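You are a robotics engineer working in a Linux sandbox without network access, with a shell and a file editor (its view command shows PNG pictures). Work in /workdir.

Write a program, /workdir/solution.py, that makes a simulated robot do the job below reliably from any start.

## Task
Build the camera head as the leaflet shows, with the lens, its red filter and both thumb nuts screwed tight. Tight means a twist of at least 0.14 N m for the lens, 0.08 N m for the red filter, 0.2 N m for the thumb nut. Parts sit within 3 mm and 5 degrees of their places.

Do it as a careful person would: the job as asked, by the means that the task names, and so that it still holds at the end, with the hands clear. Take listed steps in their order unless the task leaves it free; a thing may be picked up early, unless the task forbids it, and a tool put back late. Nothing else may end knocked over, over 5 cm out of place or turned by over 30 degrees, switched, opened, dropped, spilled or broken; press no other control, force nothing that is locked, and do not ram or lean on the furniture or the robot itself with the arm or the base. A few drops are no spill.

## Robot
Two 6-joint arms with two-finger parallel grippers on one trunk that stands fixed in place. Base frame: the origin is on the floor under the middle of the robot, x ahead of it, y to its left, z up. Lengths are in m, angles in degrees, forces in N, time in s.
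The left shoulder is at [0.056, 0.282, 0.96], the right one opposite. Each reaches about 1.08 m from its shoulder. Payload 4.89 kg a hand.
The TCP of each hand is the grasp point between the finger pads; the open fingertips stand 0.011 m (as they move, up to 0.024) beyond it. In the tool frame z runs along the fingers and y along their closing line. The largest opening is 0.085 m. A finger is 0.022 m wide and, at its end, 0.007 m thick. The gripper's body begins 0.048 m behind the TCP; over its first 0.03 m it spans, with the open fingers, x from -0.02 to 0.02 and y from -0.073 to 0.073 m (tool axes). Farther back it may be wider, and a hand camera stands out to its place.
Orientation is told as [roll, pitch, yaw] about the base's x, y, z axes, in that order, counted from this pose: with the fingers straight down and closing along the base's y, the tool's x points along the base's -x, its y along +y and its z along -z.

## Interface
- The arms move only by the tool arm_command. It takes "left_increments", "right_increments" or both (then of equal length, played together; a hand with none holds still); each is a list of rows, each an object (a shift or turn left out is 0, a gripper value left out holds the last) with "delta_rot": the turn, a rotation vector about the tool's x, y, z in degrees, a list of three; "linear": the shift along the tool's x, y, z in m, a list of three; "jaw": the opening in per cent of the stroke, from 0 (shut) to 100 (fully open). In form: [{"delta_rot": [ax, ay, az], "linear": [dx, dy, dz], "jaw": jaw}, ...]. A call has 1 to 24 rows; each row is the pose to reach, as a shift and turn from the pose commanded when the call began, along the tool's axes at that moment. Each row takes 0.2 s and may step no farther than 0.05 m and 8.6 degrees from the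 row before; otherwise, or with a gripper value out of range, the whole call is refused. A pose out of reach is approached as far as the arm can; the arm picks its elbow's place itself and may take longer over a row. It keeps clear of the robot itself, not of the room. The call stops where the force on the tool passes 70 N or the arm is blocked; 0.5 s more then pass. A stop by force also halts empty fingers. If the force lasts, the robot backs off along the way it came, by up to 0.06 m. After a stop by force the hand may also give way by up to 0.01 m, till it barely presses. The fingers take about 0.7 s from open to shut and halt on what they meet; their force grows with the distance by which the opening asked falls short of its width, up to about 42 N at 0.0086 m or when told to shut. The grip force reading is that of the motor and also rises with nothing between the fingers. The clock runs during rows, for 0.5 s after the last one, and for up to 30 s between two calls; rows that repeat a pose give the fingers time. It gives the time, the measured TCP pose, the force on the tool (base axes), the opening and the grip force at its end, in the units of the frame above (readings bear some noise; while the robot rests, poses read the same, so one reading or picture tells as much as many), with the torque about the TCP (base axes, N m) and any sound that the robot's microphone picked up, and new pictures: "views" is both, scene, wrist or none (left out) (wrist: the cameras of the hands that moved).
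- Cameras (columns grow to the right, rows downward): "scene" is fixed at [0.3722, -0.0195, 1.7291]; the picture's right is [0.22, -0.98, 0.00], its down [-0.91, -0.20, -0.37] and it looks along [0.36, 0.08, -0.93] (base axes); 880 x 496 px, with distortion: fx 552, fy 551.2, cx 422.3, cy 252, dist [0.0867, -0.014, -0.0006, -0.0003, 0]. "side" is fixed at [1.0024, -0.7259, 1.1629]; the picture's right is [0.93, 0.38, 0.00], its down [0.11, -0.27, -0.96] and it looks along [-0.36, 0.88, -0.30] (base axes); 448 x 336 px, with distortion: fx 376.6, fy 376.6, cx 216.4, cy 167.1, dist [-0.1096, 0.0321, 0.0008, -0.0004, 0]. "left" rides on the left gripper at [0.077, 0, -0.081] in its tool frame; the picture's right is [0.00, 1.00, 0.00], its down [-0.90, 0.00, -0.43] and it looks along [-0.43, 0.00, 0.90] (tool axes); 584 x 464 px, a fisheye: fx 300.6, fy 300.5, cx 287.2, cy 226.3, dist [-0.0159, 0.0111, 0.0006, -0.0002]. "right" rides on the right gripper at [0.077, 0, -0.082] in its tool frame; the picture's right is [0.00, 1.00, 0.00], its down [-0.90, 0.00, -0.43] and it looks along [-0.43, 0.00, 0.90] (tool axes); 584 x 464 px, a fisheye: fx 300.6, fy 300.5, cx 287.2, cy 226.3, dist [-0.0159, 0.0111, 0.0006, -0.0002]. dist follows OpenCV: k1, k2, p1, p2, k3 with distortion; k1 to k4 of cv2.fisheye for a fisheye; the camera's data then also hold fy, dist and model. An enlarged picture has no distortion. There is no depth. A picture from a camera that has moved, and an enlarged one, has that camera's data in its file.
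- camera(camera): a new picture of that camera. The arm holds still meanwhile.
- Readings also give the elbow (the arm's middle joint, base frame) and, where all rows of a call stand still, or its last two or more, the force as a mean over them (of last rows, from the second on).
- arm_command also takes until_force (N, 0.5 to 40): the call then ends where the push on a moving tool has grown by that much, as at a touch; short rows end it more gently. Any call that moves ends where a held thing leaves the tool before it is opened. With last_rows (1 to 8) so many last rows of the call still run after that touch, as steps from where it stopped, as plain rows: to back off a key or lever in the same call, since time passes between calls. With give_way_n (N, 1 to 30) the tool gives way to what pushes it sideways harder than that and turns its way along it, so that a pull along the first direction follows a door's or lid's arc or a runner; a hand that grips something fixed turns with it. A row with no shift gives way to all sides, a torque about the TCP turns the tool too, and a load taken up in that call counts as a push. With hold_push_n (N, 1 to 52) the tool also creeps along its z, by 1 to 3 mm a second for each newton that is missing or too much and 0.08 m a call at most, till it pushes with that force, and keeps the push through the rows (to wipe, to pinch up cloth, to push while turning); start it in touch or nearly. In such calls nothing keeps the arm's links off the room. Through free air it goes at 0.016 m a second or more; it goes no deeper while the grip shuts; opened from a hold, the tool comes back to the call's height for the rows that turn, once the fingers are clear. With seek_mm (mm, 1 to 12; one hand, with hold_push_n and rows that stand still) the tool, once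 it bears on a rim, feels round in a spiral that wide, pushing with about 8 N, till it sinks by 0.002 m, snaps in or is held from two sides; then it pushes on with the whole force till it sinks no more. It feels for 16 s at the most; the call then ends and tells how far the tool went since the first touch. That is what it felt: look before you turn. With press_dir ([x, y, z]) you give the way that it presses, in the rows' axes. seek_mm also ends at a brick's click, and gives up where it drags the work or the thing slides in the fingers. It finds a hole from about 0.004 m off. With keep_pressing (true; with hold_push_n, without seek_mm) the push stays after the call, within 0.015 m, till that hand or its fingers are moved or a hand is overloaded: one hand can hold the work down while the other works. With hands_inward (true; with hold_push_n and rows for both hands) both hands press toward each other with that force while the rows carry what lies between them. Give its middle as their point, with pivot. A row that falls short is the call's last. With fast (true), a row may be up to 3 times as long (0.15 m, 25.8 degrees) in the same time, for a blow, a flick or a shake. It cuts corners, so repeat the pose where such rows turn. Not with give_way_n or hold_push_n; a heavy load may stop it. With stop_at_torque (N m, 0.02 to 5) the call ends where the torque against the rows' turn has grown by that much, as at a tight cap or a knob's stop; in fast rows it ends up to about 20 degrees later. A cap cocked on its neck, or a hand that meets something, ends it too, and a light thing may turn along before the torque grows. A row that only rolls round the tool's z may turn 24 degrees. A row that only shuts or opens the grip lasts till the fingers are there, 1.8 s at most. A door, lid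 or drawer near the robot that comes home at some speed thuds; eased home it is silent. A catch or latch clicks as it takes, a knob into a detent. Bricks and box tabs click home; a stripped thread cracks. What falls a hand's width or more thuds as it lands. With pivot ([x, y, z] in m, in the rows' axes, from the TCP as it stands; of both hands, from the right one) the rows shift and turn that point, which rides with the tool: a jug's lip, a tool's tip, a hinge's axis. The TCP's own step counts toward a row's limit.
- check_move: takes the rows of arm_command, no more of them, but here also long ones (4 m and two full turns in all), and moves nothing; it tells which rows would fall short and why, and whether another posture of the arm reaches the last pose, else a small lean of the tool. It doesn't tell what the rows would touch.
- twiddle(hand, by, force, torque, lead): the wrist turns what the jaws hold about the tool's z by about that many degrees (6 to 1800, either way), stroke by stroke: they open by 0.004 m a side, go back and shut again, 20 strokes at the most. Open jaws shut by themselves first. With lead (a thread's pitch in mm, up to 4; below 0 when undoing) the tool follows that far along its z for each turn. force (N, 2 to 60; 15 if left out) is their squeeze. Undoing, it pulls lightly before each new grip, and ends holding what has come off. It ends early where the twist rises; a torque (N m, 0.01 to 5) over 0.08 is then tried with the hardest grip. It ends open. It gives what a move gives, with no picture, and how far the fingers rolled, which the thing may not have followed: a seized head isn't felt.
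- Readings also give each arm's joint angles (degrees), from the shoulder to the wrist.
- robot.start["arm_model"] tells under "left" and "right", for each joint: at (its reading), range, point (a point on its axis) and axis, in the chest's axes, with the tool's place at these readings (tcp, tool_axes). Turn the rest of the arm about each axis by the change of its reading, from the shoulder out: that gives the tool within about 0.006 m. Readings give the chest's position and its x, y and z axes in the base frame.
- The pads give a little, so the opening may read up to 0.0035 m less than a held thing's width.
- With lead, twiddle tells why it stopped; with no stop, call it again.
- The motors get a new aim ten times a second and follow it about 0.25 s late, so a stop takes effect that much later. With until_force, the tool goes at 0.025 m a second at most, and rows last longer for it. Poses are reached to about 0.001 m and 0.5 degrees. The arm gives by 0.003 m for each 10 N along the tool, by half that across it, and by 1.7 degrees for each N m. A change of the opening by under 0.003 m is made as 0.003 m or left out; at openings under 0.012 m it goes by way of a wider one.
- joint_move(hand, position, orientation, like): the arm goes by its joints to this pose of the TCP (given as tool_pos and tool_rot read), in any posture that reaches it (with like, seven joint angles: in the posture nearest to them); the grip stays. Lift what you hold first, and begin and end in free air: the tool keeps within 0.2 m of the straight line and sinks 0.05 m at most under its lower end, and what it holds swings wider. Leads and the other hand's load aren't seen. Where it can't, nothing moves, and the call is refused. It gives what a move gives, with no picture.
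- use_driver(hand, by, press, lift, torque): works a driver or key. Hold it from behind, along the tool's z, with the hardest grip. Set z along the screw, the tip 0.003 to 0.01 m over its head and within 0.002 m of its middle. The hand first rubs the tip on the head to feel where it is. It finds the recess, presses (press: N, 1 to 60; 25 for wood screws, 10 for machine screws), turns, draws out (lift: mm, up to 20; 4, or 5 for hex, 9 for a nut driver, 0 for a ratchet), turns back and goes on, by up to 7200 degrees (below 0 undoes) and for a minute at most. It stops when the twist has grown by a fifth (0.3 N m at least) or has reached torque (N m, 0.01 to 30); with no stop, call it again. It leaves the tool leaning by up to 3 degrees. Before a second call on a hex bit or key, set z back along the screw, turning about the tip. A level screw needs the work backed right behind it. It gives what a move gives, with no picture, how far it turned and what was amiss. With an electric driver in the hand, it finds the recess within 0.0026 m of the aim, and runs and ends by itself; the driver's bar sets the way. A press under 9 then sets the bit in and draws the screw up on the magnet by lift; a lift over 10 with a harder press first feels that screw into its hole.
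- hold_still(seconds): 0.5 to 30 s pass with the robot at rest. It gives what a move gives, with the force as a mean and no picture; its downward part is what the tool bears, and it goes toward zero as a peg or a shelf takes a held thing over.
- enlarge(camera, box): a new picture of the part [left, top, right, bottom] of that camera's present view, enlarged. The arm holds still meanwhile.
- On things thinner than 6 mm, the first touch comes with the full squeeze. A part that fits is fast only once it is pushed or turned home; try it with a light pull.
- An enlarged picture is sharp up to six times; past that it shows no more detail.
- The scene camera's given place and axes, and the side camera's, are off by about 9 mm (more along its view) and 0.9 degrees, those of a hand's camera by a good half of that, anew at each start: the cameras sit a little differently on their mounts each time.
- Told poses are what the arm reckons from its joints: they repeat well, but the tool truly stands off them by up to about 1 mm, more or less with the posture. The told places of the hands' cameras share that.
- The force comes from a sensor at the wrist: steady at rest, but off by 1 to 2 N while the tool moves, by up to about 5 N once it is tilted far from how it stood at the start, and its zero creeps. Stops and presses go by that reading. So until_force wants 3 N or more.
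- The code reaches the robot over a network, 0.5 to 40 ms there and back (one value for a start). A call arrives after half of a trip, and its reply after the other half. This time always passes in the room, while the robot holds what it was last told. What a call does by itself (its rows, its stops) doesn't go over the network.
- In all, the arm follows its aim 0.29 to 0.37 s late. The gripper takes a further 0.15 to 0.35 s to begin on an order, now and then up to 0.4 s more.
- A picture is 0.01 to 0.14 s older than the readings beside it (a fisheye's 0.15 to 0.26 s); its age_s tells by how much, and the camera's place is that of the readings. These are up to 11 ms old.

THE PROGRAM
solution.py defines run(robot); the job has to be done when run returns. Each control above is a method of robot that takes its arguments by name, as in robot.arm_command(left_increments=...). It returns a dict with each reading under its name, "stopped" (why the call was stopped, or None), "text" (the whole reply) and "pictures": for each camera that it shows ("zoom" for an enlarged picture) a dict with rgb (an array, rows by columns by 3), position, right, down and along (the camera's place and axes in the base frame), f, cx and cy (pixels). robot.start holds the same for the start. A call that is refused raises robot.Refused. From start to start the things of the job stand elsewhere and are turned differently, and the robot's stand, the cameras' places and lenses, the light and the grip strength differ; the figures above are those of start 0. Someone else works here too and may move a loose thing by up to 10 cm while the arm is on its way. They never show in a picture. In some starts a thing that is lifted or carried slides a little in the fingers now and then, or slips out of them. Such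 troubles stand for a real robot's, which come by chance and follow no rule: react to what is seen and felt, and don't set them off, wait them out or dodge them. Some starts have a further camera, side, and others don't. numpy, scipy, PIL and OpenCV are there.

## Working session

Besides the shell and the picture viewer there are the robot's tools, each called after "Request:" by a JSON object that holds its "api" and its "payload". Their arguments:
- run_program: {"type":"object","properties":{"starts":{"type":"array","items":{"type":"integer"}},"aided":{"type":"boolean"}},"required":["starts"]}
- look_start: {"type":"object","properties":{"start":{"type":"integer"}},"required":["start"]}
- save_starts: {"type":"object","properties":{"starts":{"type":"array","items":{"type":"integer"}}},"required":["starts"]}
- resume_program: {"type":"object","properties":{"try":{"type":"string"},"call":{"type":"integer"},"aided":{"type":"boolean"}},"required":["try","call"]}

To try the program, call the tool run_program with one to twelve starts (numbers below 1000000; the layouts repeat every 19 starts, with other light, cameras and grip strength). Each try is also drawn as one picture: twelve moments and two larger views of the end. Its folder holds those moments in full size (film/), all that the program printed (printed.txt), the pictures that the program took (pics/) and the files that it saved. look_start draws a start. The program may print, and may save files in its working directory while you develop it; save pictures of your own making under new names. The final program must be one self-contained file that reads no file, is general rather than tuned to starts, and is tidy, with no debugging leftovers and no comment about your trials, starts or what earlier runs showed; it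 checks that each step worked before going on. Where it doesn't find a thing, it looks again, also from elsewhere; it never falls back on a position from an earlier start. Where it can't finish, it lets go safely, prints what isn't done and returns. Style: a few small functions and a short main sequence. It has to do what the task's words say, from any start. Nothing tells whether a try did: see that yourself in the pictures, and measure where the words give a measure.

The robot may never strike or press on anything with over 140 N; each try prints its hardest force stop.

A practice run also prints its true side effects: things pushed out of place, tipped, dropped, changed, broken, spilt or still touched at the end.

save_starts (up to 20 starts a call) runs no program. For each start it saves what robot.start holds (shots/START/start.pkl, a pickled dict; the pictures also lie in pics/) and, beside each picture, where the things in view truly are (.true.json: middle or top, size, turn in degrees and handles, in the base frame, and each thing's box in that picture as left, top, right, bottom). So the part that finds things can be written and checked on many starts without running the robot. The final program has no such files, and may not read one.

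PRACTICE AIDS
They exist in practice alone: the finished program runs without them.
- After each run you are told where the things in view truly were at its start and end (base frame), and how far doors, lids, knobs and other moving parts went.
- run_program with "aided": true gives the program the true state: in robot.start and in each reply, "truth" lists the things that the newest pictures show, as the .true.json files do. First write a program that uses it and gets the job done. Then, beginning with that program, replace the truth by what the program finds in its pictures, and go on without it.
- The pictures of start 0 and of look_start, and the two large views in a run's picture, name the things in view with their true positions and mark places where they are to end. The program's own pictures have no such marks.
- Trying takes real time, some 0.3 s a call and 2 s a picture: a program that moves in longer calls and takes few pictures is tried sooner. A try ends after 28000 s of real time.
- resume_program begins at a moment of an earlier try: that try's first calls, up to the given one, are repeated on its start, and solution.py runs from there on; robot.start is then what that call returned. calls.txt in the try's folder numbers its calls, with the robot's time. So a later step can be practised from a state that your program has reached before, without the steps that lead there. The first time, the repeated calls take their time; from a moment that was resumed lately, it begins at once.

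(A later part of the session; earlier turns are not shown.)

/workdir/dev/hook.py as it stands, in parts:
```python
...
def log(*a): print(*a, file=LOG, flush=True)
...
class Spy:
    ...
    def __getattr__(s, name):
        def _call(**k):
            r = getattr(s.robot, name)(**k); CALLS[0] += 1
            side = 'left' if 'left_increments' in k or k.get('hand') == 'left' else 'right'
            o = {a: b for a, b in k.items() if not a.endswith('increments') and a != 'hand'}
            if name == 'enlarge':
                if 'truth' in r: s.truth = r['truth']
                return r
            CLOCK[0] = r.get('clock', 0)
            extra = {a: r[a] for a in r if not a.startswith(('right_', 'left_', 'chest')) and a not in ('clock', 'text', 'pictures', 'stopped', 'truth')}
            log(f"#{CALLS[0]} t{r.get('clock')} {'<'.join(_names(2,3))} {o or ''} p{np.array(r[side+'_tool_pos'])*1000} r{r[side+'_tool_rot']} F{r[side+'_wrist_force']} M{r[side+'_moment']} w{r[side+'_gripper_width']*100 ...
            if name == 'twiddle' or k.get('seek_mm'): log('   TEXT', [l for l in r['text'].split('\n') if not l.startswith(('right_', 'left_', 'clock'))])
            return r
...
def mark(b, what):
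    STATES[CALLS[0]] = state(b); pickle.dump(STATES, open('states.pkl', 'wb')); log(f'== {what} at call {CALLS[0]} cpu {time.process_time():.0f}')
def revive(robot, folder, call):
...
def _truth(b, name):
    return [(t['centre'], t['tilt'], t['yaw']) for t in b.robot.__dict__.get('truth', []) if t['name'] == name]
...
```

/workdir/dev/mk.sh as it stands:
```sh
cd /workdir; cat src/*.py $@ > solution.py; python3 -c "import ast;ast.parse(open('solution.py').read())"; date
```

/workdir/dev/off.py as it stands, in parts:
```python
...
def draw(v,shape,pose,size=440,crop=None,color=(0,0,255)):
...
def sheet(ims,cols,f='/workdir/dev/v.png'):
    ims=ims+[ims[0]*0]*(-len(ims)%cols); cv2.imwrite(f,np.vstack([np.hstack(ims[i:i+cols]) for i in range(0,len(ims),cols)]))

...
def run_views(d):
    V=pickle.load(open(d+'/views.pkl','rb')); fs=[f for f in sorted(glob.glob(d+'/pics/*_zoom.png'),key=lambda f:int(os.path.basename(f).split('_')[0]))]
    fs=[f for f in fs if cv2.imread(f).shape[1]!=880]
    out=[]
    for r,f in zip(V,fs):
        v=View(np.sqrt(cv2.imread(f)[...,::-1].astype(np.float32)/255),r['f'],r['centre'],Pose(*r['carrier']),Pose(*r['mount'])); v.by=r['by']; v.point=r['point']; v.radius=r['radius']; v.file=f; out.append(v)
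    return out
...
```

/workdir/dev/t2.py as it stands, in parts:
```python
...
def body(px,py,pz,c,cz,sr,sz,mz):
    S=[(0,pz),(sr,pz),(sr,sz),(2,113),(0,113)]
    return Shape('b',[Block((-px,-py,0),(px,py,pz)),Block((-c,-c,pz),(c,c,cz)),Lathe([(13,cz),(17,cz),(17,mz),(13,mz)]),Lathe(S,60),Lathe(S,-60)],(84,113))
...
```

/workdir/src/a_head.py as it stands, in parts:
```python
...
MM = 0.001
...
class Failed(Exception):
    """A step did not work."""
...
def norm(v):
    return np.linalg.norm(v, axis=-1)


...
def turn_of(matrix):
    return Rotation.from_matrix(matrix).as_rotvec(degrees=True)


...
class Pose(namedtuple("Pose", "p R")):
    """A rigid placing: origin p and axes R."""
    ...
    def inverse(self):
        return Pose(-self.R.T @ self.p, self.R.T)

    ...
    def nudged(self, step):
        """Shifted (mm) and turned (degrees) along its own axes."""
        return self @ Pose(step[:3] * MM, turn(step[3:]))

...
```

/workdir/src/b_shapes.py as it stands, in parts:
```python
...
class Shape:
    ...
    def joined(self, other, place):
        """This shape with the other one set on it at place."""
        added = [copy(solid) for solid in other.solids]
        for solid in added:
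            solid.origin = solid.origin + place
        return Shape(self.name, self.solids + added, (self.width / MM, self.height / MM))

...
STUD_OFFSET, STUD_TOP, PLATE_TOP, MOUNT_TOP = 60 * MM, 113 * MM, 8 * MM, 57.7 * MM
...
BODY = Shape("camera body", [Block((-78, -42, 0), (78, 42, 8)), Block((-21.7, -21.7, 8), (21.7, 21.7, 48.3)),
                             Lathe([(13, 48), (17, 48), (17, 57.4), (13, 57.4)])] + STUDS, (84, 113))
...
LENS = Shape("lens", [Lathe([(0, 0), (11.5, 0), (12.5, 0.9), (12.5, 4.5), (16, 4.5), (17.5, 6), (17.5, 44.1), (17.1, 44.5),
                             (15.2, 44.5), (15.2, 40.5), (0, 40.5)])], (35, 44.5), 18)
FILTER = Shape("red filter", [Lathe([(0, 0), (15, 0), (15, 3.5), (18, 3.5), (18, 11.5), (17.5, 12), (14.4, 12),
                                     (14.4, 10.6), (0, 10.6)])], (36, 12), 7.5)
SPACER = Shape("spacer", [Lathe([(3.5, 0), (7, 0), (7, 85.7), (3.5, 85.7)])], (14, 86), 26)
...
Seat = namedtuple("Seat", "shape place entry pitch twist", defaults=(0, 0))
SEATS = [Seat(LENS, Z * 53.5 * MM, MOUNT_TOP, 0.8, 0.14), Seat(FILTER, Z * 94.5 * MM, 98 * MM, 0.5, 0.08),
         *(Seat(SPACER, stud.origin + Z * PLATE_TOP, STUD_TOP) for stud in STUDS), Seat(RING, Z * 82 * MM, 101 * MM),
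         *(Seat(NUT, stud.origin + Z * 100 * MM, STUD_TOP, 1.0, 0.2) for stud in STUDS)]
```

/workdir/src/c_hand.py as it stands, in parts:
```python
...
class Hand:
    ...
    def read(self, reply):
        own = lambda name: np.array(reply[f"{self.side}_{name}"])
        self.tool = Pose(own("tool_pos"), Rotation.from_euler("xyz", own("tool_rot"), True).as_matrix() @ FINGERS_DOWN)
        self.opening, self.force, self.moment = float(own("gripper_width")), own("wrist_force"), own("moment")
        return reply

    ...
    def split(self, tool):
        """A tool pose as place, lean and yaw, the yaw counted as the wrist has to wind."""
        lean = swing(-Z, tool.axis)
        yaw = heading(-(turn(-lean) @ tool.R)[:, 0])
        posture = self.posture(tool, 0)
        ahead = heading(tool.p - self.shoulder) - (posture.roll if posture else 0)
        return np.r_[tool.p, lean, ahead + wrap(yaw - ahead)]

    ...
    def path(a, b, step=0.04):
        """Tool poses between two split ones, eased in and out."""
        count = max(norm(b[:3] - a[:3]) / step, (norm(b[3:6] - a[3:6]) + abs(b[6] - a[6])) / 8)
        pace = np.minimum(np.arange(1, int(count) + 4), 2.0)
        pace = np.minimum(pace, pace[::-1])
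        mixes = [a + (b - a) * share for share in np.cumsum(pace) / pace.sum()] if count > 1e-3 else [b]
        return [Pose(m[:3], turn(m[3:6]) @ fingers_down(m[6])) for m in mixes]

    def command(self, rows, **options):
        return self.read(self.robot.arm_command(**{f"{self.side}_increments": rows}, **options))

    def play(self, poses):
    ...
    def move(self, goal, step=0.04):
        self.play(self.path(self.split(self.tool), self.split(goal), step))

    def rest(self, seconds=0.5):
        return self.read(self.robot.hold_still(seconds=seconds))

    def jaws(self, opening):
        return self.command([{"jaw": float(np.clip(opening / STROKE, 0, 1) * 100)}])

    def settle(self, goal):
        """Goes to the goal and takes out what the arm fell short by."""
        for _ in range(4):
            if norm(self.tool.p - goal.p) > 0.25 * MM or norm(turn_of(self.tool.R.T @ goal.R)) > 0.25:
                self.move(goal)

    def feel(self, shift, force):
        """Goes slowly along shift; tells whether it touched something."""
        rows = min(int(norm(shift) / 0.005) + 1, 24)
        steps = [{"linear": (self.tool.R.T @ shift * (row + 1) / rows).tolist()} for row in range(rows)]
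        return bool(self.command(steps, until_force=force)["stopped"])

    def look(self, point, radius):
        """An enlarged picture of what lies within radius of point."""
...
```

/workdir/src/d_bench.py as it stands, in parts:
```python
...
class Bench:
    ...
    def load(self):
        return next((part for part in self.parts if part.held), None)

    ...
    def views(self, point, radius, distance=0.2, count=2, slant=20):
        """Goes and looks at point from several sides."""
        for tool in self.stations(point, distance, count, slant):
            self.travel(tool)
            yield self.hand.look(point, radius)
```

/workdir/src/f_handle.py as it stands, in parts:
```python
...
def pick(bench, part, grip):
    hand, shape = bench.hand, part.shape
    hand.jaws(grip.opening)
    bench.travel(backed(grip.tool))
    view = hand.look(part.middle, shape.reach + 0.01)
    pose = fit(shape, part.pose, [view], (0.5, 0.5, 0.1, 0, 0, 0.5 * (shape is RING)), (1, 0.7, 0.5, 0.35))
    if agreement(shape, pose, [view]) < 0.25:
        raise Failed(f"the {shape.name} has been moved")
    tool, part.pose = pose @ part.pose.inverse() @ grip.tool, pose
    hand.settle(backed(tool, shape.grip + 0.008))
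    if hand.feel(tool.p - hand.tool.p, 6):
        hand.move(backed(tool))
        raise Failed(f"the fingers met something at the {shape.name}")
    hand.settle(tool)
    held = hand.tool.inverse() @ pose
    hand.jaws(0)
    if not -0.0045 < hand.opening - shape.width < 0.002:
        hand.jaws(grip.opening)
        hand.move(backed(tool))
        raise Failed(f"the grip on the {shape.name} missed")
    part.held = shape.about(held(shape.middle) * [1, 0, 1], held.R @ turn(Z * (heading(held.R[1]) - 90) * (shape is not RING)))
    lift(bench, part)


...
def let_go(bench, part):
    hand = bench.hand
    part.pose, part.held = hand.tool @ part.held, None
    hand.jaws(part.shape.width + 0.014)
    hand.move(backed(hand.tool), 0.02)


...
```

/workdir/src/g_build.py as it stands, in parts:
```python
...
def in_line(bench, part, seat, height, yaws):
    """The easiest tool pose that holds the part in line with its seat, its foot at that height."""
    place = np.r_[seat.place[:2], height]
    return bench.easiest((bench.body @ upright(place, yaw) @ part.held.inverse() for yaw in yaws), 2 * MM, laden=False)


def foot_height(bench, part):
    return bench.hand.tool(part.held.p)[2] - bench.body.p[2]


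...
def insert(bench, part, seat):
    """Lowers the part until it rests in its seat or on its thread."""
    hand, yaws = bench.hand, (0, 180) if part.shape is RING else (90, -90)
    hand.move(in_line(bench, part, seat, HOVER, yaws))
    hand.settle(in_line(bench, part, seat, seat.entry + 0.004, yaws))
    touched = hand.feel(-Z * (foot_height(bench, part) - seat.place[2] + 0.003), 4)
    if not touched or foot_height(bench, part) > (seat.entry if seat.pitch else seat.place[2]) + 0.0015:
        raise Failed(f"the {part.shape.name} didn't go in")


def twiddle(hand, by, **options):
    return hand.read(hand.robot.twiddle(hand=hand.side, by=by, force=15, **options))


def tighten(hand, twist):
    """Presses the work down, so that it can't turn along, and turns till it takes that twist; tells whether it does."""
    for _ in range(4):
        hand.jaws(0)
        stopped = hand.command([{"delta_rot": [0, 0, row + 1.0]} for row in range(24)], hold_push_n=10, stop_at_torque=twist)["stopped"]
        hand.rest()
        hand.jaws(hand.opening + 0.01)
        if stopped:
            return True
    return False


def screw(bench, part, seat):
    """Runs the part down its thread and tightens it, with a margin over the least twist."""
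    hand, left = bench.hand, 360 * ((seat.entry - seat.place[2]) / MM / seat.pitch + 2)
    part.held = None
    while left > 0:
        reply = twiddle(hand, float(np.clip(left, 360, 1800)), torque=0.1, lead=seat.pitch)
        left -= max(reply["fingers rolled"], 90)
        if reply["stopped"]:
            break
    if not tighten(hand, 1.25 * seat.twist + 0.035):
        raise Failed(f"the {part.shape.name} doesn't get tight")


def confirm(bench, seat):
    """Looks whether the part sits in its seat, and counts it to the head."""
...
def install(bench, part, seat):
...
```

```bash
cd /workdir && cat > dev/ed.py <<'E'
def sub(f,a,b):
    f='/workdir/'+f; s=open(f).read(); assert s.count(a)==1,(f,s.count(a),a); open(f,'w').write(s.replace(a,b))
def between(f,a,b,new):
    f='/workdir/'+f; s=open(f).read(); i=s.index(a); j=s.index(b,i+1) if b else len(s); open(f,'w').write(s[:i]+new+s[j:])
E
python3 - <<'E'
exec(open('dev/ed.py').read())
between('src/c_hand.py',"    def settle(self, goal):","    def feel(",'''    def settle(self, goal):
        """Goes exactly to the goal. The arm leaves out very small steps, so it comes in by a longer one."""
        aside = goal.nudged(np.array([0, 0, -3, 0, 0, 1.5]))
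        for _ in range(3):
            if norm(self.tool.p - goal.p) > 0.3 * MM or norm(turn_of(self.tool.R.T @ goal.R)) > 0.2:
                self.play(self.path(self.split(self.tool), self.split(aside)) + [aside, goal])

''')
sub('src/c_hand.py','''    def rest(self''','''    def holds(self, shape):
        return -0.0045 < self.opening - shape.width < 0.002

    def rest(self''')
sub('src/f_handle.py',"if not -0.0045 < hand.opening - shape.width < 0.002:","if not hand.holds(shape):")
sub('src/b_shapes.py',"Seat(LENS, Z * 53.5 * MM, MOUNT_TOP, 0.8, 0.14), Seat(FILTER, Z * 94.5 * MM, 98 * MM, 0.5, 0.08)","Seat(LENS, Z * 53.9 * MM, MOUNT_TOP, 0.8, 0.14), Seat(FILTER, Z * 94.8 * MM, 98.3 * MM, 0.75, 0.08)")
between('src/g_build.py',"    touched = hand.feel(","def twiddle(",'''    while foot_height(bench, part) > (seat.entry if seat.pitch else seat.place[2]) + 0.001:
        height = foot_height(bench, part)
        touched = hand.feel(-Z * (height - seat.place[2] + 0.004), 4)
        if not touched or foot_height(bench, part) > height - 0.001:
            raise Failed(f"the {part.shape.name} doesn't go in")


''')
between('src/g_build.py',"def tighten(","def screw(",'''def tighten(hand, twist):
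    """Presses the work down, so that it can't turn along, and turns by small steps; tells whether it took that twist."""
    opening, unloaded, felt = hand.opening, hand.moment[2], [0]
    hand.jaws(0)
    hand.command([{"linear": [0, 0, 0.003]}])
    while len(felt) < 25 and np.mean(felt[-2:]) < twist:
        hand.command([{"delta_rot": [0, 0, 1.5]}] * 2)
        felt.append(hand.moment[2] - unloaded)
    hand.command([{"linear": [0, 0, -0.003]}])
    hand.jaws(opening)
    return np.mean(felt[-2:]) >= twist


''')
sub('dev/hook.py',"not a.startswith(('right_', 'left_', 'chest'))","not a.startswith(('right', 'left', 'chest'))")
sub('dev/hook.py',"r['stopped'] or ''","(r['stopped'] or '')[:150].replace('stopped in ','').replace(' (right hand)','').replace('the commanded pose','cp').replace('the force on the tool changed by as much as was asked','TOUCH')")
sub('dev/hook.py',"""            if name == 'twiddle' or k.get('seek_mm')""","""            if k.get('seek_mm')""")
E
cat > dev/exp7.py <<'E'
def run(robot):
    b,done=revive(robot,'010_start7',172); part=b.load; seat=SEATS[done]
    try:
        insert(b,part,seat); let_go(b,part); confirm(b,seat); b.parts.remove(part); mark(b,'installed')
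        for seat in SEATS[done+1:6]:
            part=next(p for p in b.parts if p.shape is seat.shape)
            install(b,part,seat); print('done',seat.shape.name,CLOCK[0])
    except Failed as e:
        print('FAILED',e); log('FAILED',e); mark(b,'failed')
E
bash dev/mk.sh dev/hook.py dev/exp7.py; sed -n '170,174p' runs/010_start7/calls.txt | cut -c1-150
```

```text
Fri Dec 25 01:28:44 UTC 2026
170 469.8 s enlarge
171 469.8 s enlarge
172 469.9 s enlarge
173 471.7 s arm_command
174 473.4 s arm_command
```

Request:
{"api": "resume_program", "payload": {"try": "010_start7", "call": 172, "aided": true}}

```text
start 7: the program ran to its end; ended at 481 s after 7 calls; force stops 0; side effects: head spacer0 is still touched; picture: runs/011_start7/film.png
truly, at the start (base frame, m): camera body middle [0.721, -0.023, 0.806], turned -48.0 degrees; ring light middle [0.89, -0.136, 0.759], turned 77.0 degrees; spacer middle [0.642, 0.134, 0.793], turned -48.0 degrees; spacer middle [0.595, 0.186, 0.793], turned -48.0 degrees; lens middle [0.505, -0.001, 0.768], turned -158.0 degrees; red filter middle [0.76, 0.087, 0.756], turned 8.0 degrees; thumb nut middle [0.611, -0.191, 0.757], turned -119.0 degrees; thumb nut middle [0.738, -0.218, 0.757], turned 177.0 degrees; camera kit board middle [0.687, -0.053, 0.754], turned -48.0 degrees
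truly, at the end (base frame, m): camera body middle [0.72, -0.024, 0.806], turned -49.0 degrees; ring light middle [0.89, -0.136, 0.759], turned 77.0 degrees; spacer middle [0.76, -0.068, 0.897], turned -36.0 degrees; spacer middle [0.595, 0.186, 0.793], turned -48.0 degrees; lens middle [0.72, -0.024, 0.826], turned -134.0 degrees; red filter middle [0.72, -0.024, 0.851], turned 35.0 degrees; thumb nut middle [0.611, -0.191, 0.757], turned -119.0 degrees; thumb nut middle [0.738, -0.218, 0.757], turned 177.0 degrees; camera kit board middle [0.687, -0.053, 0.754], turned -48.0 degrees; leaflet middle [0.963, 0.189, 0.873], turned -50.0 degrees
FAILED the spacer doesn't go in
```

```bash
cd /workdir; cut -c1-300 runs/011_start7/log.txt; ls runs/011_start7 runs/011_start7/film runs/010_start7/pics | tail -40
```

```text
#173 t470.9 rest<revive<run {'seconds': 0.5} p[761.  -67.1 969.7] r[0.0, 0.4, 41.3] F[0.6, 0.4, -0.2] M[-0.07, 0.07, -0.02] w13.7  
#174 t472.6 move<insert<run  p[760.  -68.5 969.5] r[-0.2, 0.0, 41.8] F[0.9, 0.5, -0.2] M[-0.06, 0.12, -0.01] w13.7  
#175 t474.7 settle<insert<run  p[759.5 -67.6 952.1] r[-0.5, 0.2, 41.6] F[0.2, 0.6, -0.1] M[-0.08, 0.03, 0.0] w13.7  
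#176 t476.8 settle<insert<run  p[759.6 -68.8 951.6] r[-0.5, 0.2, 41.6] F[0.9, 0.3, 0.0] M[-0.04, 0.1, -0.01] w13.7  
#177 t478.9 settle<insert<run  p[760.3 -67.7 952.7] r[-0.1, -0.1, 41.6] F[0.7, 0.7, 0.4] M[-0.1, 0.09, -0.02] w13.7  
#178 t480.4 feel<insert<run {'until_force': 4} p[760.5 -67.2 938.2] r[-0.1, -0.1, 41.6] F[0.6, 0.3, 0.0] M[-0.04, 0.08, -0.03] w13.7 row 5: TOUCH; cp now lies on the row's line, as far along as t {'stopped in row 5 (right hand)': "the force on the tool changed by as much as was asked; the commanded 
#179 t481.4 feel<insert<run {'until_force': 4} p[760.2 -67.6 937.8] r[-0.1, -0.1, 41.6] F[1.0, 0.5, 0.0] M[-0.02, 0.12, -0.01] w13.7 row 2: TOUCH; cp now lies on the row's line, as far along as t {'stopped in row 2 (right hand)': "the force on the tool changed by as much as was asked; the commanded 
FAILED the spacer doesn't go in
== failed at call 179 cpu 1
177_zoom.png
179_zoom.json
179_zoom.png
182_zoom.json
182_zoom.png
185_zoom.json
185_zoom.png
199_zoom.json
199_zoom.png
200_zoom.json
200_zoom.png
201_zoom.json
201_zoom.png
202_zoom.json
202_zoom.png

runs/011_start7:
calls.txt
film
film.png
log.txt
pics
printed.txt
solution.py
start.pkl
states.pkl

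runs/011_start7/film:
00_0s.png
01_22s.png
02_45s.png
03_55s.png
04_84s.png
05_101s.png
06_120s.png
07_144s.png
08_233s.png
09_287s.png
10_417s.png
11_481s.png
```

```bash
cd /workdir && python3 - <<'E'
import cv2,numpy as np
ims=[cv2.resize(cv2.imread(f'runs/010_start7/pics/{n}_zoom.png'),(480,480)) for n in (199,200,201,202)]
a=cv2.imread('runs/011_start7/film/11_481s.png'); print(a.shape)
cv2.imwrite('dev/v.png',np.vstack([np.hstack(ims[:2]),np.hstack(ims[2:])]))
E
```

```text
(400, 640, 3)
```

View /workdir/dev/v.png

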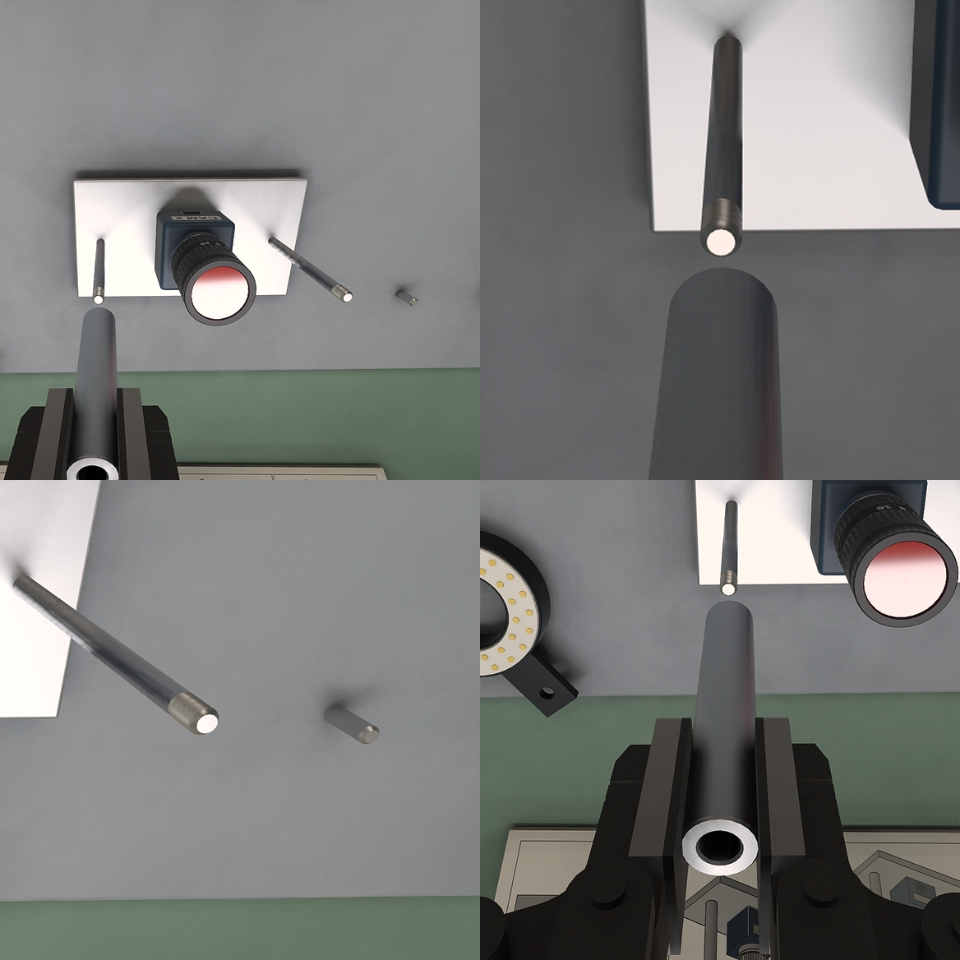

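```bash
cd /workdir && cat > dev/exp8.py <<'E'
def run(robot):
    b,done=revive(robot,'010_start7',172); h=b.hand; t0=h.tool
    def go(rows,tag,**k):
        h.command(rows,**k); d=t0.inverse()@h.tool; print(tag,d.p*1000,turn_of(d.R))
    L=lambda *v:{'linear':[x*MM for x in v]}
    R=lambda *v:{'delta_rot':list(v)}
    for k in range(8): go([L(0.3,0,0)]*2,'x+.3')
    for k in range(4): go([L(-0.3,0,0)]*2,'x-.3')
    for k in range(5): go([L(0,0,-5)]*2+[L(0,0,0)]*2,'z jump')
    for k in range(5): go([L(0,0,-20)]*2+[L(0,0,0)]*4,'z big jump')
    for k in range(4): go([L(5,0,0)]*2+[L(0,0,0)]*4,'x jump')
    for k in range(4): go([L(-5,0,0)]*2+[L(0,0,0)]*4,'-x jump')
    for k in range(4): go([R(0,0,4)]*2+[L(0,0,0)]*4,'roll jump')
    for k in range(4): go([R(3,0,0)]*2+[L(0,0,0)]*4,'tilt jump')
    for k in range(4): go([L(0,0,0)]*4,'still')
    for k in range(6): go([R(0,0,0.15)]*2,'roll.15')
    for k in range(6): go([L(0,0,-1)]*2,'z-1')
E
bash dev/mk.sh dev/hook.py dev/exp8.py
```

```text
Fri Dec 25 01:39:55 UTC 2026
```

Request:
{"api": "resume_program", "payload": {"try": "010_start7", "call": 172}}

```text
start 7: the program ran to its end; ended at 550 s after 55 calls; force stops 0; side effects: head spacer0 is still touched; picture: runs/012_start7/film.png
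truly, at the start (base frame, m): camera body middle [0.721, -0.023, 0.806], turned -48.0 degrees; ring light middle [0.89, -0.136, 0.759], turned 77.0 degrees; spacer middle [0.642, 0.134, 0.793], turned -48.0 degrees; spacer middle [0.595, 0.186, 0.793], turned -48.0 degrees; lens middle [0.505, -0.001, 0.768], turned -158.0 degrees; red filter middle [0.76, 0.087, 0.756], turned 8.0 degrees; thumb nut middle [0.611, -0.191, 0.757], turned -119.0 degrees; thumb nut middle [0.738, -0.218, 0.757], turned 177.0 degrees; camera kit board middle [0.687, -0.053, 0.754], turned -48.0 degrees
truly, at the end (base frame, m): camera body middle [0.72, -0.024, 0.806], turned -49.0 degrees; ring light middle [0.89, -0.136, 0.759], turned 77.0 degrees; spacer middle [0.759, -0.069, 0.935], turned -37.0 degrees; spacer middle [0.595, 0.186, 0.793], turned -48.0 degrees; lens middle [0.72, -0.024, 0.826], turned -134.0 degrees; red filter middle [0.72, -0.024, 0.851], turned 35.0 degrees; thumb nut middle [0.611, -0.191, 0.757], turned -119.0 degrees; thumb nut middle [0.738, -0.218, 0.757], turned 177.0 degrees; camera kit board middle [0.687, -0.053, 0.754], turned -48.0 degrees; leaflet middle [0.963, 0.189, 0.873], turned -50.0 degrees
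x+.3 [ 0.   0.  -0.1] [0. 0. 0.]
x+.3 [ 0.   0.  -0.1] [0. 0. 0.]
x+.3 [0.9  0.79 0.21] [0. 0. 0.]
x+.3 [0.9  0.79 0.31] [0. 0. 0.]
x+.3 [ 1.27 -0.08  0.11] [0. 0. 0.]
x+.3 [ 1.27 -0.08  0.11] [0. 0. 0.]
x+.3 [2.08 0.36 0.21] [0. 0. 0.]
x+.3 [2.08 0.36 0.21] [0. 0. 0.]
x-.3 [2.08 0.36 0.21] [0. 0. 0.]
x-.3 [2.08 0.36 0.21] [0. 0. 0.]
x-.3 [2.08 0.36 0.21] [0. 0. 0.]
x-.3 [1.06 0.   0.31] [0. 0. 0.]
z jump [ 1.21 -0.01 -0.19] [0. 0. 0.]
z jump [0.93 0.15 0.01] [0. 0. 0.]
z jump [0.79 0.16 0.41] [0. 0. 0.]
z jump [1.3  0.34 0.31] [0. 0. 0.]
z jump [1.01 0.22 0.01] [0. 0. 0.]
z big jump [1.08 0.28 0.11] [0. 0. 0.]
z big jump [1.16 0.35 0.11] [0. 0. 0.]
z big jump [ 1.23  0.42 -0.09] [0. 0. 0.]
z big jump [ 0.87  0.23 -0.09] [0. 0. 0.]
z big jump [ 1.09  0.43 -0.09] [0. 0. 0.]
x jump [1.46 0.61 0.01] [0. 0. 0.]
x jump [0.95 0.43 0.11] [0. 0. 0.]
x jump [1.15 0.21 0.21] [0. 0. 0.]
x jump [1.14 0.21 0.61] [0. 0. 0.]
-x jump [1.36 0.27 0.11] [0. 0. 0.]
-x jump [1.29 0.2  0.31] [0. 0. 0.]
-x jump [ 1.52  0.54 -0.19] [0. 0. 0.]
-x jump [1.16 0.35 0.01] [0. 0. 0.]
roll jump [1.15 0.35 0.21] [ 0.  -0.  -0.2]
roll jump [1.23 0.42 0.31] [ 0.  -0.  -0.3]
roll jump [1.09 0.43 0.51] [ 0.  -0.  -0.3]
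roll jump [1.01 0.36 0.11] [ 0.  -0.  -0.3]
tilt jump [ 1.29  0.2  -0.49] [ 0.  -0.4 -0.3]
tilt jump [ 1.29  0.2  -0.19] [ 0.3 -0.1 -0.3]
tilt jump [1.43 0.19 0.01] [ 0.3 -0.1 -0.4]
tilt jump [ 1.15  0.21 -0.39] [ 0.3 -0.1 -0.4]
still [ 1.08  0.28 -0.39] [ 0.3 -0.2 -0.4]
still [ 1.08  0.28 -0.39] [ 0.3 -0.2 -0.4]
still [ 1.08  0.28 -0.39] [ 0.3 -0.2 -0.4]
still [ 1.08  0.28 -0.39] [ 0.3 -0.2 -0.4]
roll.15 [ 1.08  0.28 -0.39] [ 0.3 -0.1 -0.4]
roll.15 [ 1.15  0.21 -0.29] [ 0.3 -0.1  0.1]
roll.15 [ 1.15  0.21 -0.29] [ 0.3 -0.1  0.1]
roll.15 [ 1.15  0.21 -0.29] [ 0.3 -0.1  0.1]
roll.15 [ 1.16  0.35 -0.19] [ 0.3 -0.1  0.6]
roll.15 [ 1.16  0.35 -0.19] [ 0.3 -0.1  0.6]
z-1 [ 1.03  0.5  -1.09] [ 0.3 -0.1  0.6]
z-1 [ 0.89  0.37 -2.19] [ 0.3 -0.1  0.6]
z-1 [ 1.1   0.14 -3.39] [ 0.3 -0.2  0.6]
z-1 [ 1.19  0.49 -4.09] [ 0.3 -0.2  0.6]
z-1 [ 1.04  0.22 -5.09] [ 0.3 -0.2  0.6]
z-1 [ 1.01  0.72 -6.19] [ 0.3 -0.2  0.6]
```

```bash
cd /workdir; cat runs/012_start7/printed.txt | head -70
```

```text
x+.3 [ 0.   0.  -0.1] [0. 0. 0.]
x+.3 [ 0.   0.  -0.1] [0. 0. 0.]
x+.3 [0.9  0.79 0.21] [0. 0. 0.]
x+.3 [0.9  0.79 0.31] [0. 0. 0.]
x+.3 [ 1.27 -0.08  0.11] [0. 0. 0.]
x+.3 [ 1.27 -0.08  0.11] [0. 0. 0.]
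x+.3 [2.08 0.36 0.21] [0. 0. 0.]
x+.3 [2.08 0.36 0.21] [0. 0. 0.]
x-.3 [2.08 0.36 0.21] [0. 0. 0.]
x-.3 [2.08 0.36 0.21] [0. 0. 0.]
x-.3 [2.08 0.36 0.21] [0. 0. 0.]
x-.3 [1.06 0.   0.31] [0. 0. 0.]
z jump [ 1.21 -0.01 -0.19] [0. 0. 0.]
z jump [0.93 0.15 0.01] [0. 0. 0.]
z jump [0.79 0.16 0.41] [0. 0. 0.]
z jump [1.3  0.34 0.31] [0. 0. 0.]
z jump [1.01 0.22 0.01] [0. 0. 0.]
z big jump [1.08 0.28 0.11] [0. 0. 0.]
z big jump [1.16 0.35 0.11] [0. 0. 0.]
z big jump [ 1.23  0.42 -0.09] [0. 0. 0.]
z big jump [ 0.87  0.23 -0.09] [0. 0. 0.]
z big jump [ 1.09  0.43 -0.09] [0. 0. 0.]
x jump [1.46 0.61 0.01] [0. 0. 0.]
x jump [0.95 0.43 0.11] [0. 0. 0.]
x jump [1.15 0.21 0.21] [0. 0. 0.]
x jump [1.14 0.21 0.61] [0. 0. 0.]
-x jump [1.36 0.27 0.11] [0. 0. 0.]
-x jump [1.29 0.2  0.31] [0. 0. 0.]
-x jump [ 1.52  0.54 -0.19] [0. 0. 0.]
-x jump [1.16 0.35 0.01] [0. 0. 0.]
roll jump [1.15 0.35 0.21] [ 0.  -0.  -0.2]
roll jump [1.23 0.42 0.31] [ 0.  -0.  -0.3]
roll jump [1.09 0.43 0.51] [ 0.  -0.  -0.3]
roll jump [1.01 0.36 0.11] [ 0.  -0.  -0.3]
tilt jump [ 1.29  0.2  -0.49] [ 0.  -0.4 -0.3]
tilt jump [ 1.29  0.2  -0.19] [ 0.3 -0.1 -0.3]
tilt jump [1.43 0.19 0.01] [ 0.3 -0.1 -0.4]
tilt jump [ 1.15  0.21 -0.39] [ 0.3 -0.1 -0.4]
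still [ 1.08  0.28 -0.39] [ 0.3 -0.2 -0.4]
still [ 1.08  0.28 -0.39] [ 0.3 -0.2 -0.4]
still [ 1.08  0.28 -0.39] [ 0.3 -0.2 -0.4]
still [ 1.08  0.28 -0.39] [ 0.3 -0.2 -0.4]
roll.15 [ 1.08  0.28 -0.39] [ 0.3 -0.1 -0.4]
roll.15 [ 1.15  0.21 -0.29] [ 0.3 -0.1  0.1]
roll.15 [ 1.15  0.21 -0.29] [ 0.3 -0.1  0.1]
roll.15 [ 1.15  0.21 -0.29] [ 0.3 -0.1  0.1]
roll.15 [ 1.16  0.35 -0.19] [ 0.3 -0.1  0.6]
roll.15 [ 1.16  0.35 -0.19] [ 0.3 -0.1  0.6]
z-1 [ 1.03  0.5  -1.09] [ 0.3 -0.1  0.6]
z-1 [ 0.89  0.37 -2.19] [ 0.3 -0.1  0.6]
z-1 [ 1.1   0.14 -3.39] [ 0.3 -0.2  0.6]
z-1 [ 1.19  0.49 -4.09] [ 0.3 -0.2  0.6]
z-1 [ 1.04  0.22 -5.09] [ 0.3 -0.2  0.6]
z-1 [ 1.01  0.72 -6.19] [ 0.3 -0.2  0.6]
```

```bash
cd /workdir && python3 - <<'E'
exec(open('dev/ed.py').read())
between('src/c_hand.py',"    def settle(self, goal):","    def feel(",'''    def settle(self, goal, point=(0, 0, 0)):
        """Goes to the goal, most exactly with that point of the tool. The arm leaves out tiny steps, so it comes in by longer ones."""
        aside = goal.nudged(np.array([0, 0, -3, 0, 0, 1.5]))
        self.move(goal)
        for _ in range(4):
            if norm(turn_of(self.tool.R.T @ goal.R)) > 0.35:
                self.play([aside, aside, goal])
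        for share in (1, 0.6, 0.5):
            miss = self.tool.R.T @ (goal(point) - self.tool(point))
            if norm(miss) > 0.3 * MM:
                self.command([{"linear": (share * miss - Z * back).tolist()} for back in (0.003, 0.003, 0, 0)])

''')
between('src/g_build.py',"    hand.settle(in_line(bench, part, seat, seat.entry","def twiddle(",'''    hand.settle(in_line(bench, part, seat, seat.entry + 0.004, yaws), part.held.p)
    for _ in range(4):
        hand.feel(-Z * (foot_height(bench, part) - seat.place[2] + 0.004), 4)
        if foot_height(bench, part) < (seat.entry - 0.0003 if seat.pitch else seat.place[2] + 0.0015):
            return
        hand.command([{}] * 4, hold_push_n=6, seek_mm=2)
    raise Failed(f"the {part.shape.name} doesn't go in")


''')
sub('dev/hook.py',"not a.startswith(('right', 'left', 'chest'))","not a.startswith(('right', 'left', 'chest', 'stopped'))")
sub('dev/hook.py',"if not l.startswith(('right_', 'left_', 'clock'))","if not l.startswith(('right', 'left', 'clock', 'chest'))")
E
bash dev/mk.sh dev/hook.py dev/exp7.py
```

```text
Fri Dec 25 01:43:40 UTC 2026
```

Request:
{"api": "resume_program", "payload": {"try": "010_start7", "call": 172, "aided": true}}

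```text
start 7: the program ran to its end; ended at 546 s after 12 calls; force stops 0; side effects: head spacer0 is still touched; picture: runs/013_start7/film.png
truly, at the start (base frame, m): camera body middle [0.721, -0.023, 0.806], turned -48.0 degrees; ring light middle [0.89, -0.136, 0.759], turned 77.0 degrees; spacer middle [0.642, 0.134, 0.793], turned -48.0 degrees; spacer middle [0.595, 0.186, 0.793], turned -48.0 degrees; lens middle [0.505, -0.001, 0.768], turned -158.0 degrees; red filter middle [0.76, 0.087, 0.756], turned 8.0 degrees; thumb nut middle [0.611, -0.191, 0.757], turned -119.0 degrees; thumb nut middle [0.738, -0.218, 0.757], turned 177.0 degrees; camera kit board middle [0.687, -0.053, 0.754], turned -48.0 degrees
truly, at the end (base frame, m): camera body middle [0.728, -0.027, 0.806], turned -52.0 degrees; ring light middle [0.89, -0.136, 0.759], turned 77.0 degrees; spacer middle [0.764, -0.074, 0.805], turned -34.0 degrees; spacer middle [0.595, 0.186, 0.793], turned -48.0 degrees; lens middle [0.728, -0.027, 0.826], turned -137.0 degrees; red filter middle [0.728, -0.027, 0.851], turned 32.0 degrees; thumb nut middle [0.611, -0.191, 0.757], turned -119.0 degrees; thumb nut middle [0.738, -0.218, 0.757], turned 177.0 degrees; camera kit board middle [0.687, -0.053, 0.754], turned -48.0 degrees; leaflet middle [0.963, 0.189, 0.873], turned -50.0 degrees
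FAILED the spacer doesn't go in
```

```bash
cd /workdir; cut -c1-330 runs/013_start7/log.txt | grep -v "travel<\| view \|agree stud\|<pick<"
```

```text
#173 t470.9 rest<revive<run {'seconds': 0.5} p[761.  -67.4 969.8] r[0.0, 0.4, 41.3] F[0.9, 0.2, -0.6] M[-0.03, 0.12, -0.02] w13.7  
#174 t472.6 move<insert<run  p[760.  -67.4 969.5] r[-0.2, 0.0, 41.8] F[0.5, 0.5, -0.3] M[-0.06, 0.07, -0.01] w13.7  
#175 t474.4 move<settle<insert  p[759.9 -69.  952.1] r[-0.5, 0.1, 41.8] F[1.0, 0.0, -0.1] M[-0.01, 0.14, -0.01] w13.7  
#176 t475.9 settle<insert<run  p[759.5 -67.7 951.7] r[-0.7, 0.2, 41.8] F[0.2, 0.7, 0.0] M[-0.08, 0.04, -0.03] w13.7  
#177 t480.9 feel<insert<run {'until_force': 4} p[759.7 -68.  853.2] r[-0.6, 0.3, 41.8] F[1.6, -0.3, -0.6] M[0.01, 0.03, -0.02] w13.7 row 22: TOUCH; cp now lies on the row's line, as far along as  
#178 t490.8 insert<run {'hold_push_n': 6, 'seek_mm': 2} p[761.2 -70.3 846.2] r[-0.8, 0.2, 40.6] F[1.1, -0.7, 0.2] M[-0.11, 0.08, -0.02] w13.7 row 4: it sank and bears again, or is held from two sides; cp is now the measured one {'the right tool went since the first touch': [0.0014, -0.0025, -0.0001]}
   TEXT ['the right tool went since the first touch: [0.0014, -0.0025, -0.0001]', 'stopped in row 4 (right hand): it sank and bears again, or is held from two sides; the commanded pose is now the measured one']
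#179 t491.9 feel<insert<run {'until_force': 4} p[761.2 -70.3 846.2] r[-0.8, 0.2, 40.4] F[0.6, 0.3, 1.2] M[-0.08, 0.03, -0.02] w13.7 row 2: TOUCH; cp now lies on the row's line, as far along as t 
#180 t509.1 insert<run {'hold_push_n': 6, 'seek_mm': 2} p[764.2 -72.4 845.7] r[-0.1, 0.3, 40.7] F[-5.1, 5.5, 7.8] M[0.1, 0.19, -0.03] w13.7  {'the right tool went since the first touch': [0.0029, -0.0023, -0.0003]}
   TEXT ['the right tool went since the first touch: [0.0029, -0.0023, -0.0003]']
#181 t510.2 feel<insert<run {'until_force': 4} p[764.1 -72.3 845.4] r[-0.2, 0.1, 40.4] F[-2.6, 2.4, 1.7] M[-0.06, -0.03, -0.01] w13.7 row 2: TOUCH; cp now lies on the row's line, as far along as t 
#182 t527.5 insert<run {'hold_push_n': 6, 'seek_mm': 2} p[766.7 -71.2 845.1] r[-0.7, 0.4, 39.6] F[-2.7, -0.3, 7.8] M[-0.09, 0.14, -0.01] w13.7  {'the right tool went since the first touch': [0.0028, 0.0011, -0.0003]}
   TEXT ['the right tool went since the first touch: [0.0028, 0.0011, -0.0003]']
#183 t528.5 feel<insert<run {'until_force': 4} p[766.7 -71.3 845.1] r[-0.7, 0.4, 39.7] F[0.2, 0.8, 1.8] M[-0.09, -0.01, -0.03] w13.7 row 2: TOUCH; cp now lies on the row's line, as far along as t 
#184 t545.8 insert<run {'hold_push_n': 6, 'seek_mm': 2} p[765.2 -73.4 844.8] r[-0.4, 0.5, 41.5] F[3.2, -1.2, 4.0] M[-0.13, 0.05, -0.01] w13.7  {'the right tool went since the first touch': [-0.0016, -0.0021, -0.0004]}
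   TEXT ['the right tool went since the first touch: [-0.0016, -0.0021, -0.0004]']
FAILED the spacer doesn't go in
== failed at call 184 cpu 0
```

View /workdir/runs/013_start7/film.png

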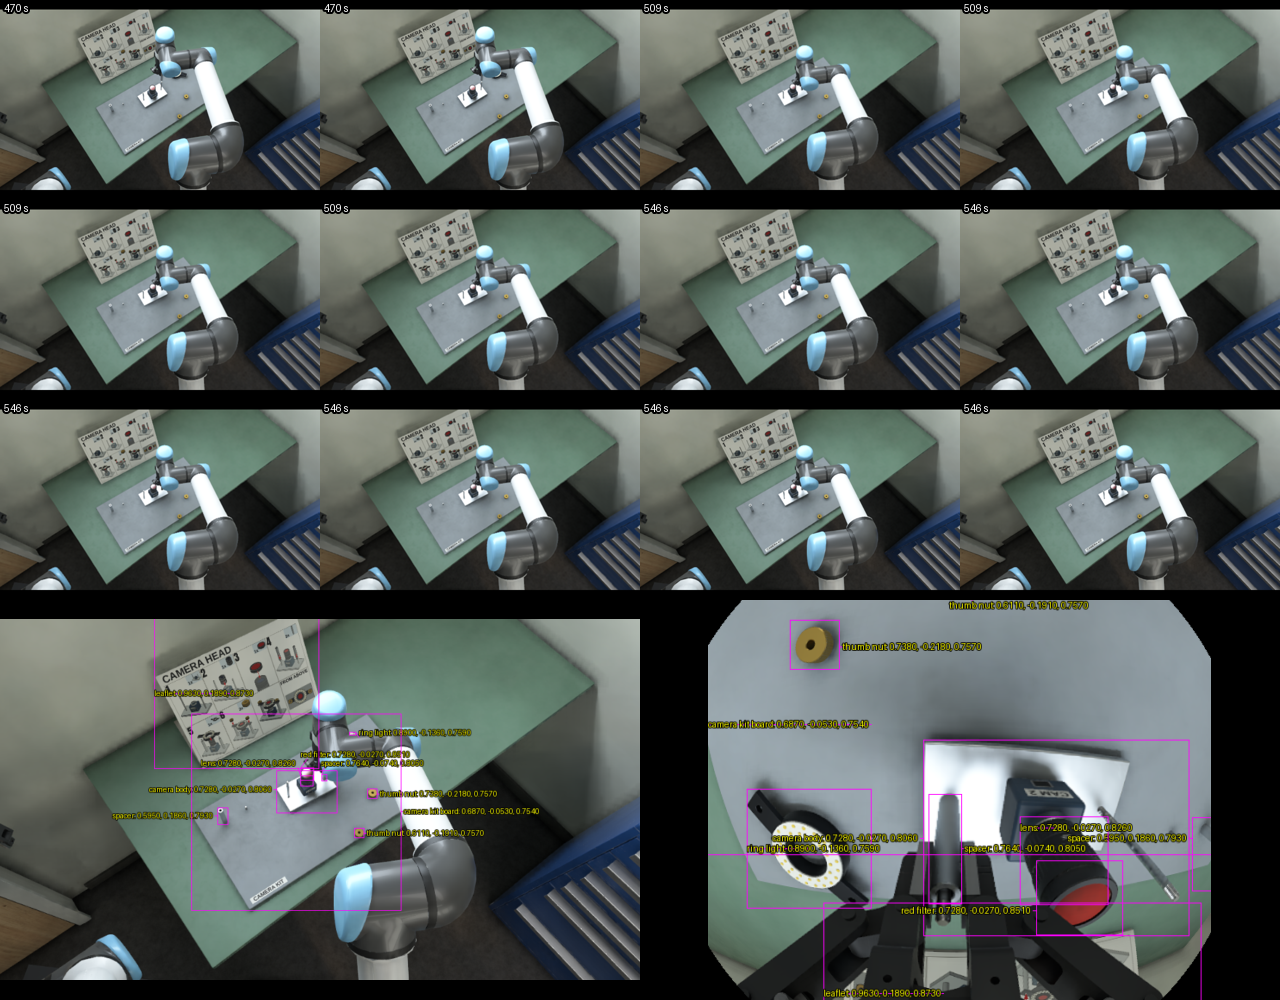

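```bash
cd /workdir && cat > dev/exp9.py <<'E'
def run(robot):
    b,done=revive(robot,'010_start7',172); part=b.load; seat=SEATS[done]; hand=b.hand
    hand.settle(in_line(b, part, seat, seat.entry + 0.004, (90,-90)), part.held.p)
    for _ in range(5):
        hand.feel(-Z * (foot_height(b, part) - seat.place[2] + 0.004), 4); log('foot',foot_height(b,part)*1000)
        if foot_height(b,part)>0.09: hand.command([{}] * 4, hold_push_n=6, seek_mm=2)
    let_go(b,part); mark(b,'let go')
    for v in b.views(b.body(seat.place+Z*0.005),0.025,0.2,2,60): hand.look(b.body(seat.place+Z*0.095),0.025); log(_truth(b,'spacer'))
E
bash dev/mk.sh dev/hook.py dev/exp9.py
```

```text
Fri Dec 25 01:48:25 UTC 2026
```

Request:
{"api": "resume_program", "payload": {"try": "010_start7", "call": 172, "aided": true}}

```text
start 7: the program ran to its end; ended at 497 s after 18 calls; force stops 0; side effects: none; picture: runs/014_start7/film.png
truly, at the start (base frame, m): camera body middle [0.721, -0.023, 0.806], turned -48.0 degrees; ring light middle [0.89, -0.136, 0.759], turned 77.0 degrees; spacer middle [0.642, 0.134, 0.793], turned -48.0 degrees; spacer middle [0.595, 0.186, 0.793], turned -48.0 degrees; lens middle [0.505, -0.001, 0.768], turned -158.0 degrees; red filter middle [0.76, 0.087, 0.756], turned 8.0 degrees; thumb nut middle [0.611, -0.191, 0.757], turned -119.0 degrees; thumb nut middle [0.738, -0.218, 0.757], turned 177.0 degrees; camera kit board middle [0.687, -0.053, 0.754], turned -48.0 degrees
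truly, at the end (base frame, m): camera body middle [0.72, -0.024, 0.806], turned -49.0 degrees; ring light middle [0.89, -0.136, 0.759], turned 77.0 degrees; spacer middle [0.76, -0.069, 0.805], turned -36.0 degrees; spacer middle [0.595, 0.186, 0.793], turned -48.0 degrees; lens middle [0.72, -0.024, 0.826], turned -134.0 degrees; red filter middle [0.72, -0.024, 0.851], turned 35.0 degrees; thumb nut middle [0.611, -0.191, 0.757], turned -119.0 degrees; thumb nut middle [0.738, -0.218, 0.757], turned 177.0 degrees; camera kit board middle [0.687, -0.053, 0.754], turned -48.0 degrees; leaflet middle [0.963, 0.189, 0.873], turned -50.0 degrees
```

```bash
cd /workdir; cut -c1-230 runs/014_start7/log.txt | grep -v "travel<\| view \|agree stud\|<pick<"; python3 - <<'E'
exec(open('/workdir/dev/off.py').read())
V=run_views('runs/014_start7'); st=list(pickle.load(open('runs/014_start7/states.pkl','rb')).values())[-1]; body=Pose(*st['body'])
sheet([draw(v,BODY.joined(SPACER,SEATS[2].place),body,500) for v in V],2)
E
```

```text
#173 t470.9 rest<revive<run {'seconds': 0.5} p[761.  -67.4 969.8] r[0.0, 0.4, 41.3] F[0.9, 0.2, -0.6] M[-0.03, 0.12, -0.02] w13.7  
#174 t472.6 move<settle<run  p[760.3 -67.4 951.5] r[-0.2, 0.0, 41.8] F[0.9, 0.7, 0.2] M[-0.08, 0.12, 0.0] w13.7  
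#175 t474.1 settle<run  p[759.2 -68.6 952.5] r[-0.2, 0.0, 41.8] F[1.0, 0.5, 0.0] M[-0.08, 0.13, 0.0] w13.7  
#176 t475.6 settle<run  p[759.2 -68.6 952.2] r[-0.2, 0.0, 41.8] F[0.7, 0.3, 0.2] M[-0.05, 0.09, -0.02] w13.7  
#177 t477.1 settle<run  p[760.1 -68.3 951.6] r[-0.2, 0.0, 41.8] F[0.7, 1.6, -0.2] M[-0.22, 0.07, 0.0] w13.7  
#178 t482.3 feel<run {'until_force': 4} p[760.8 -68.4 846.3] r[-0.2, -0.1, 41.8] F[1.1, 0.6, 1.1] M[0.0, 0.09, 0.0] w13.7 row 23: TOUCH; cp now lies on the row's line, as far along as  
foot 11.451658118384444
#179 t483.4 feel<run {'until_force': 4} p[760.6 -68.6 846.3] r[-0.2, -0.1, 41.8] F[0.9, 0.7, 1.6] M[0.01, 0.04, -0.01] w13.7 row 2: TOUCH; cp now lies on the row's line, as far along as t 
foot 11.451658118384444
#180 t484.4 feel<run {'until_force': 4} p[760.6 -68.5 846.3] r[-0.2, -0.1, 41.8] F[1.0, 0.8, 1.4] M[-0.04, 0.09, -0.02] w13.7 row 2: TOUCH; cp now lies on the row's line, as far along as t 
foot 11.451658118384444
#181 t485.4 feel<run {'until_force': 4} p[760.6 -68.5 846.3] r[-0.2, -0.1, 41.8] F[1.1, 0.7, 1.5] M[-0.04, 0.07, -0.01] w13.7 row 2: TOUCH; cp now lies on the row's line, as far along as t 
foot 11.451658118384444
#182 t486.4 feel<run {'until_force': 4} p[760.6 -68.5 846.3] r[-0.2, -0.1, 41.8] F[0.9, 0.9, 0.6] M[-0.1, 0.05, -0.01] w13.7 row 2: TOUCH; cp now lies on the row's line, as far along as t 
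foot 11.451658118384444
#183 t487.7 jaws<let_go<run  p[760.6 -68.5 846.3] r[-0.2, -0.1, 41.8] F[0.7, 0.8, 0.1] M[-0.1, 0.09, -0.02] w27.6  
#184 t489.8 move<let_go<run  p[760.1 -68.5 891.1] r[-0.2, -0.1, 41.8] F[1.0, 0.9, -0.4] M[-0.13, 0.15, -0.01] w27.6  
== let go at call 184 cpu 0
[([0.76, -0.069, 0.805], 0, -36.0), ([0.595, 0.186, 0.793], 0, -48.0)]
[([0.76, -0.069, 0.805], 0, -36.0), ([0.595, 0.186, 0.793], 0, -48.0)]
```

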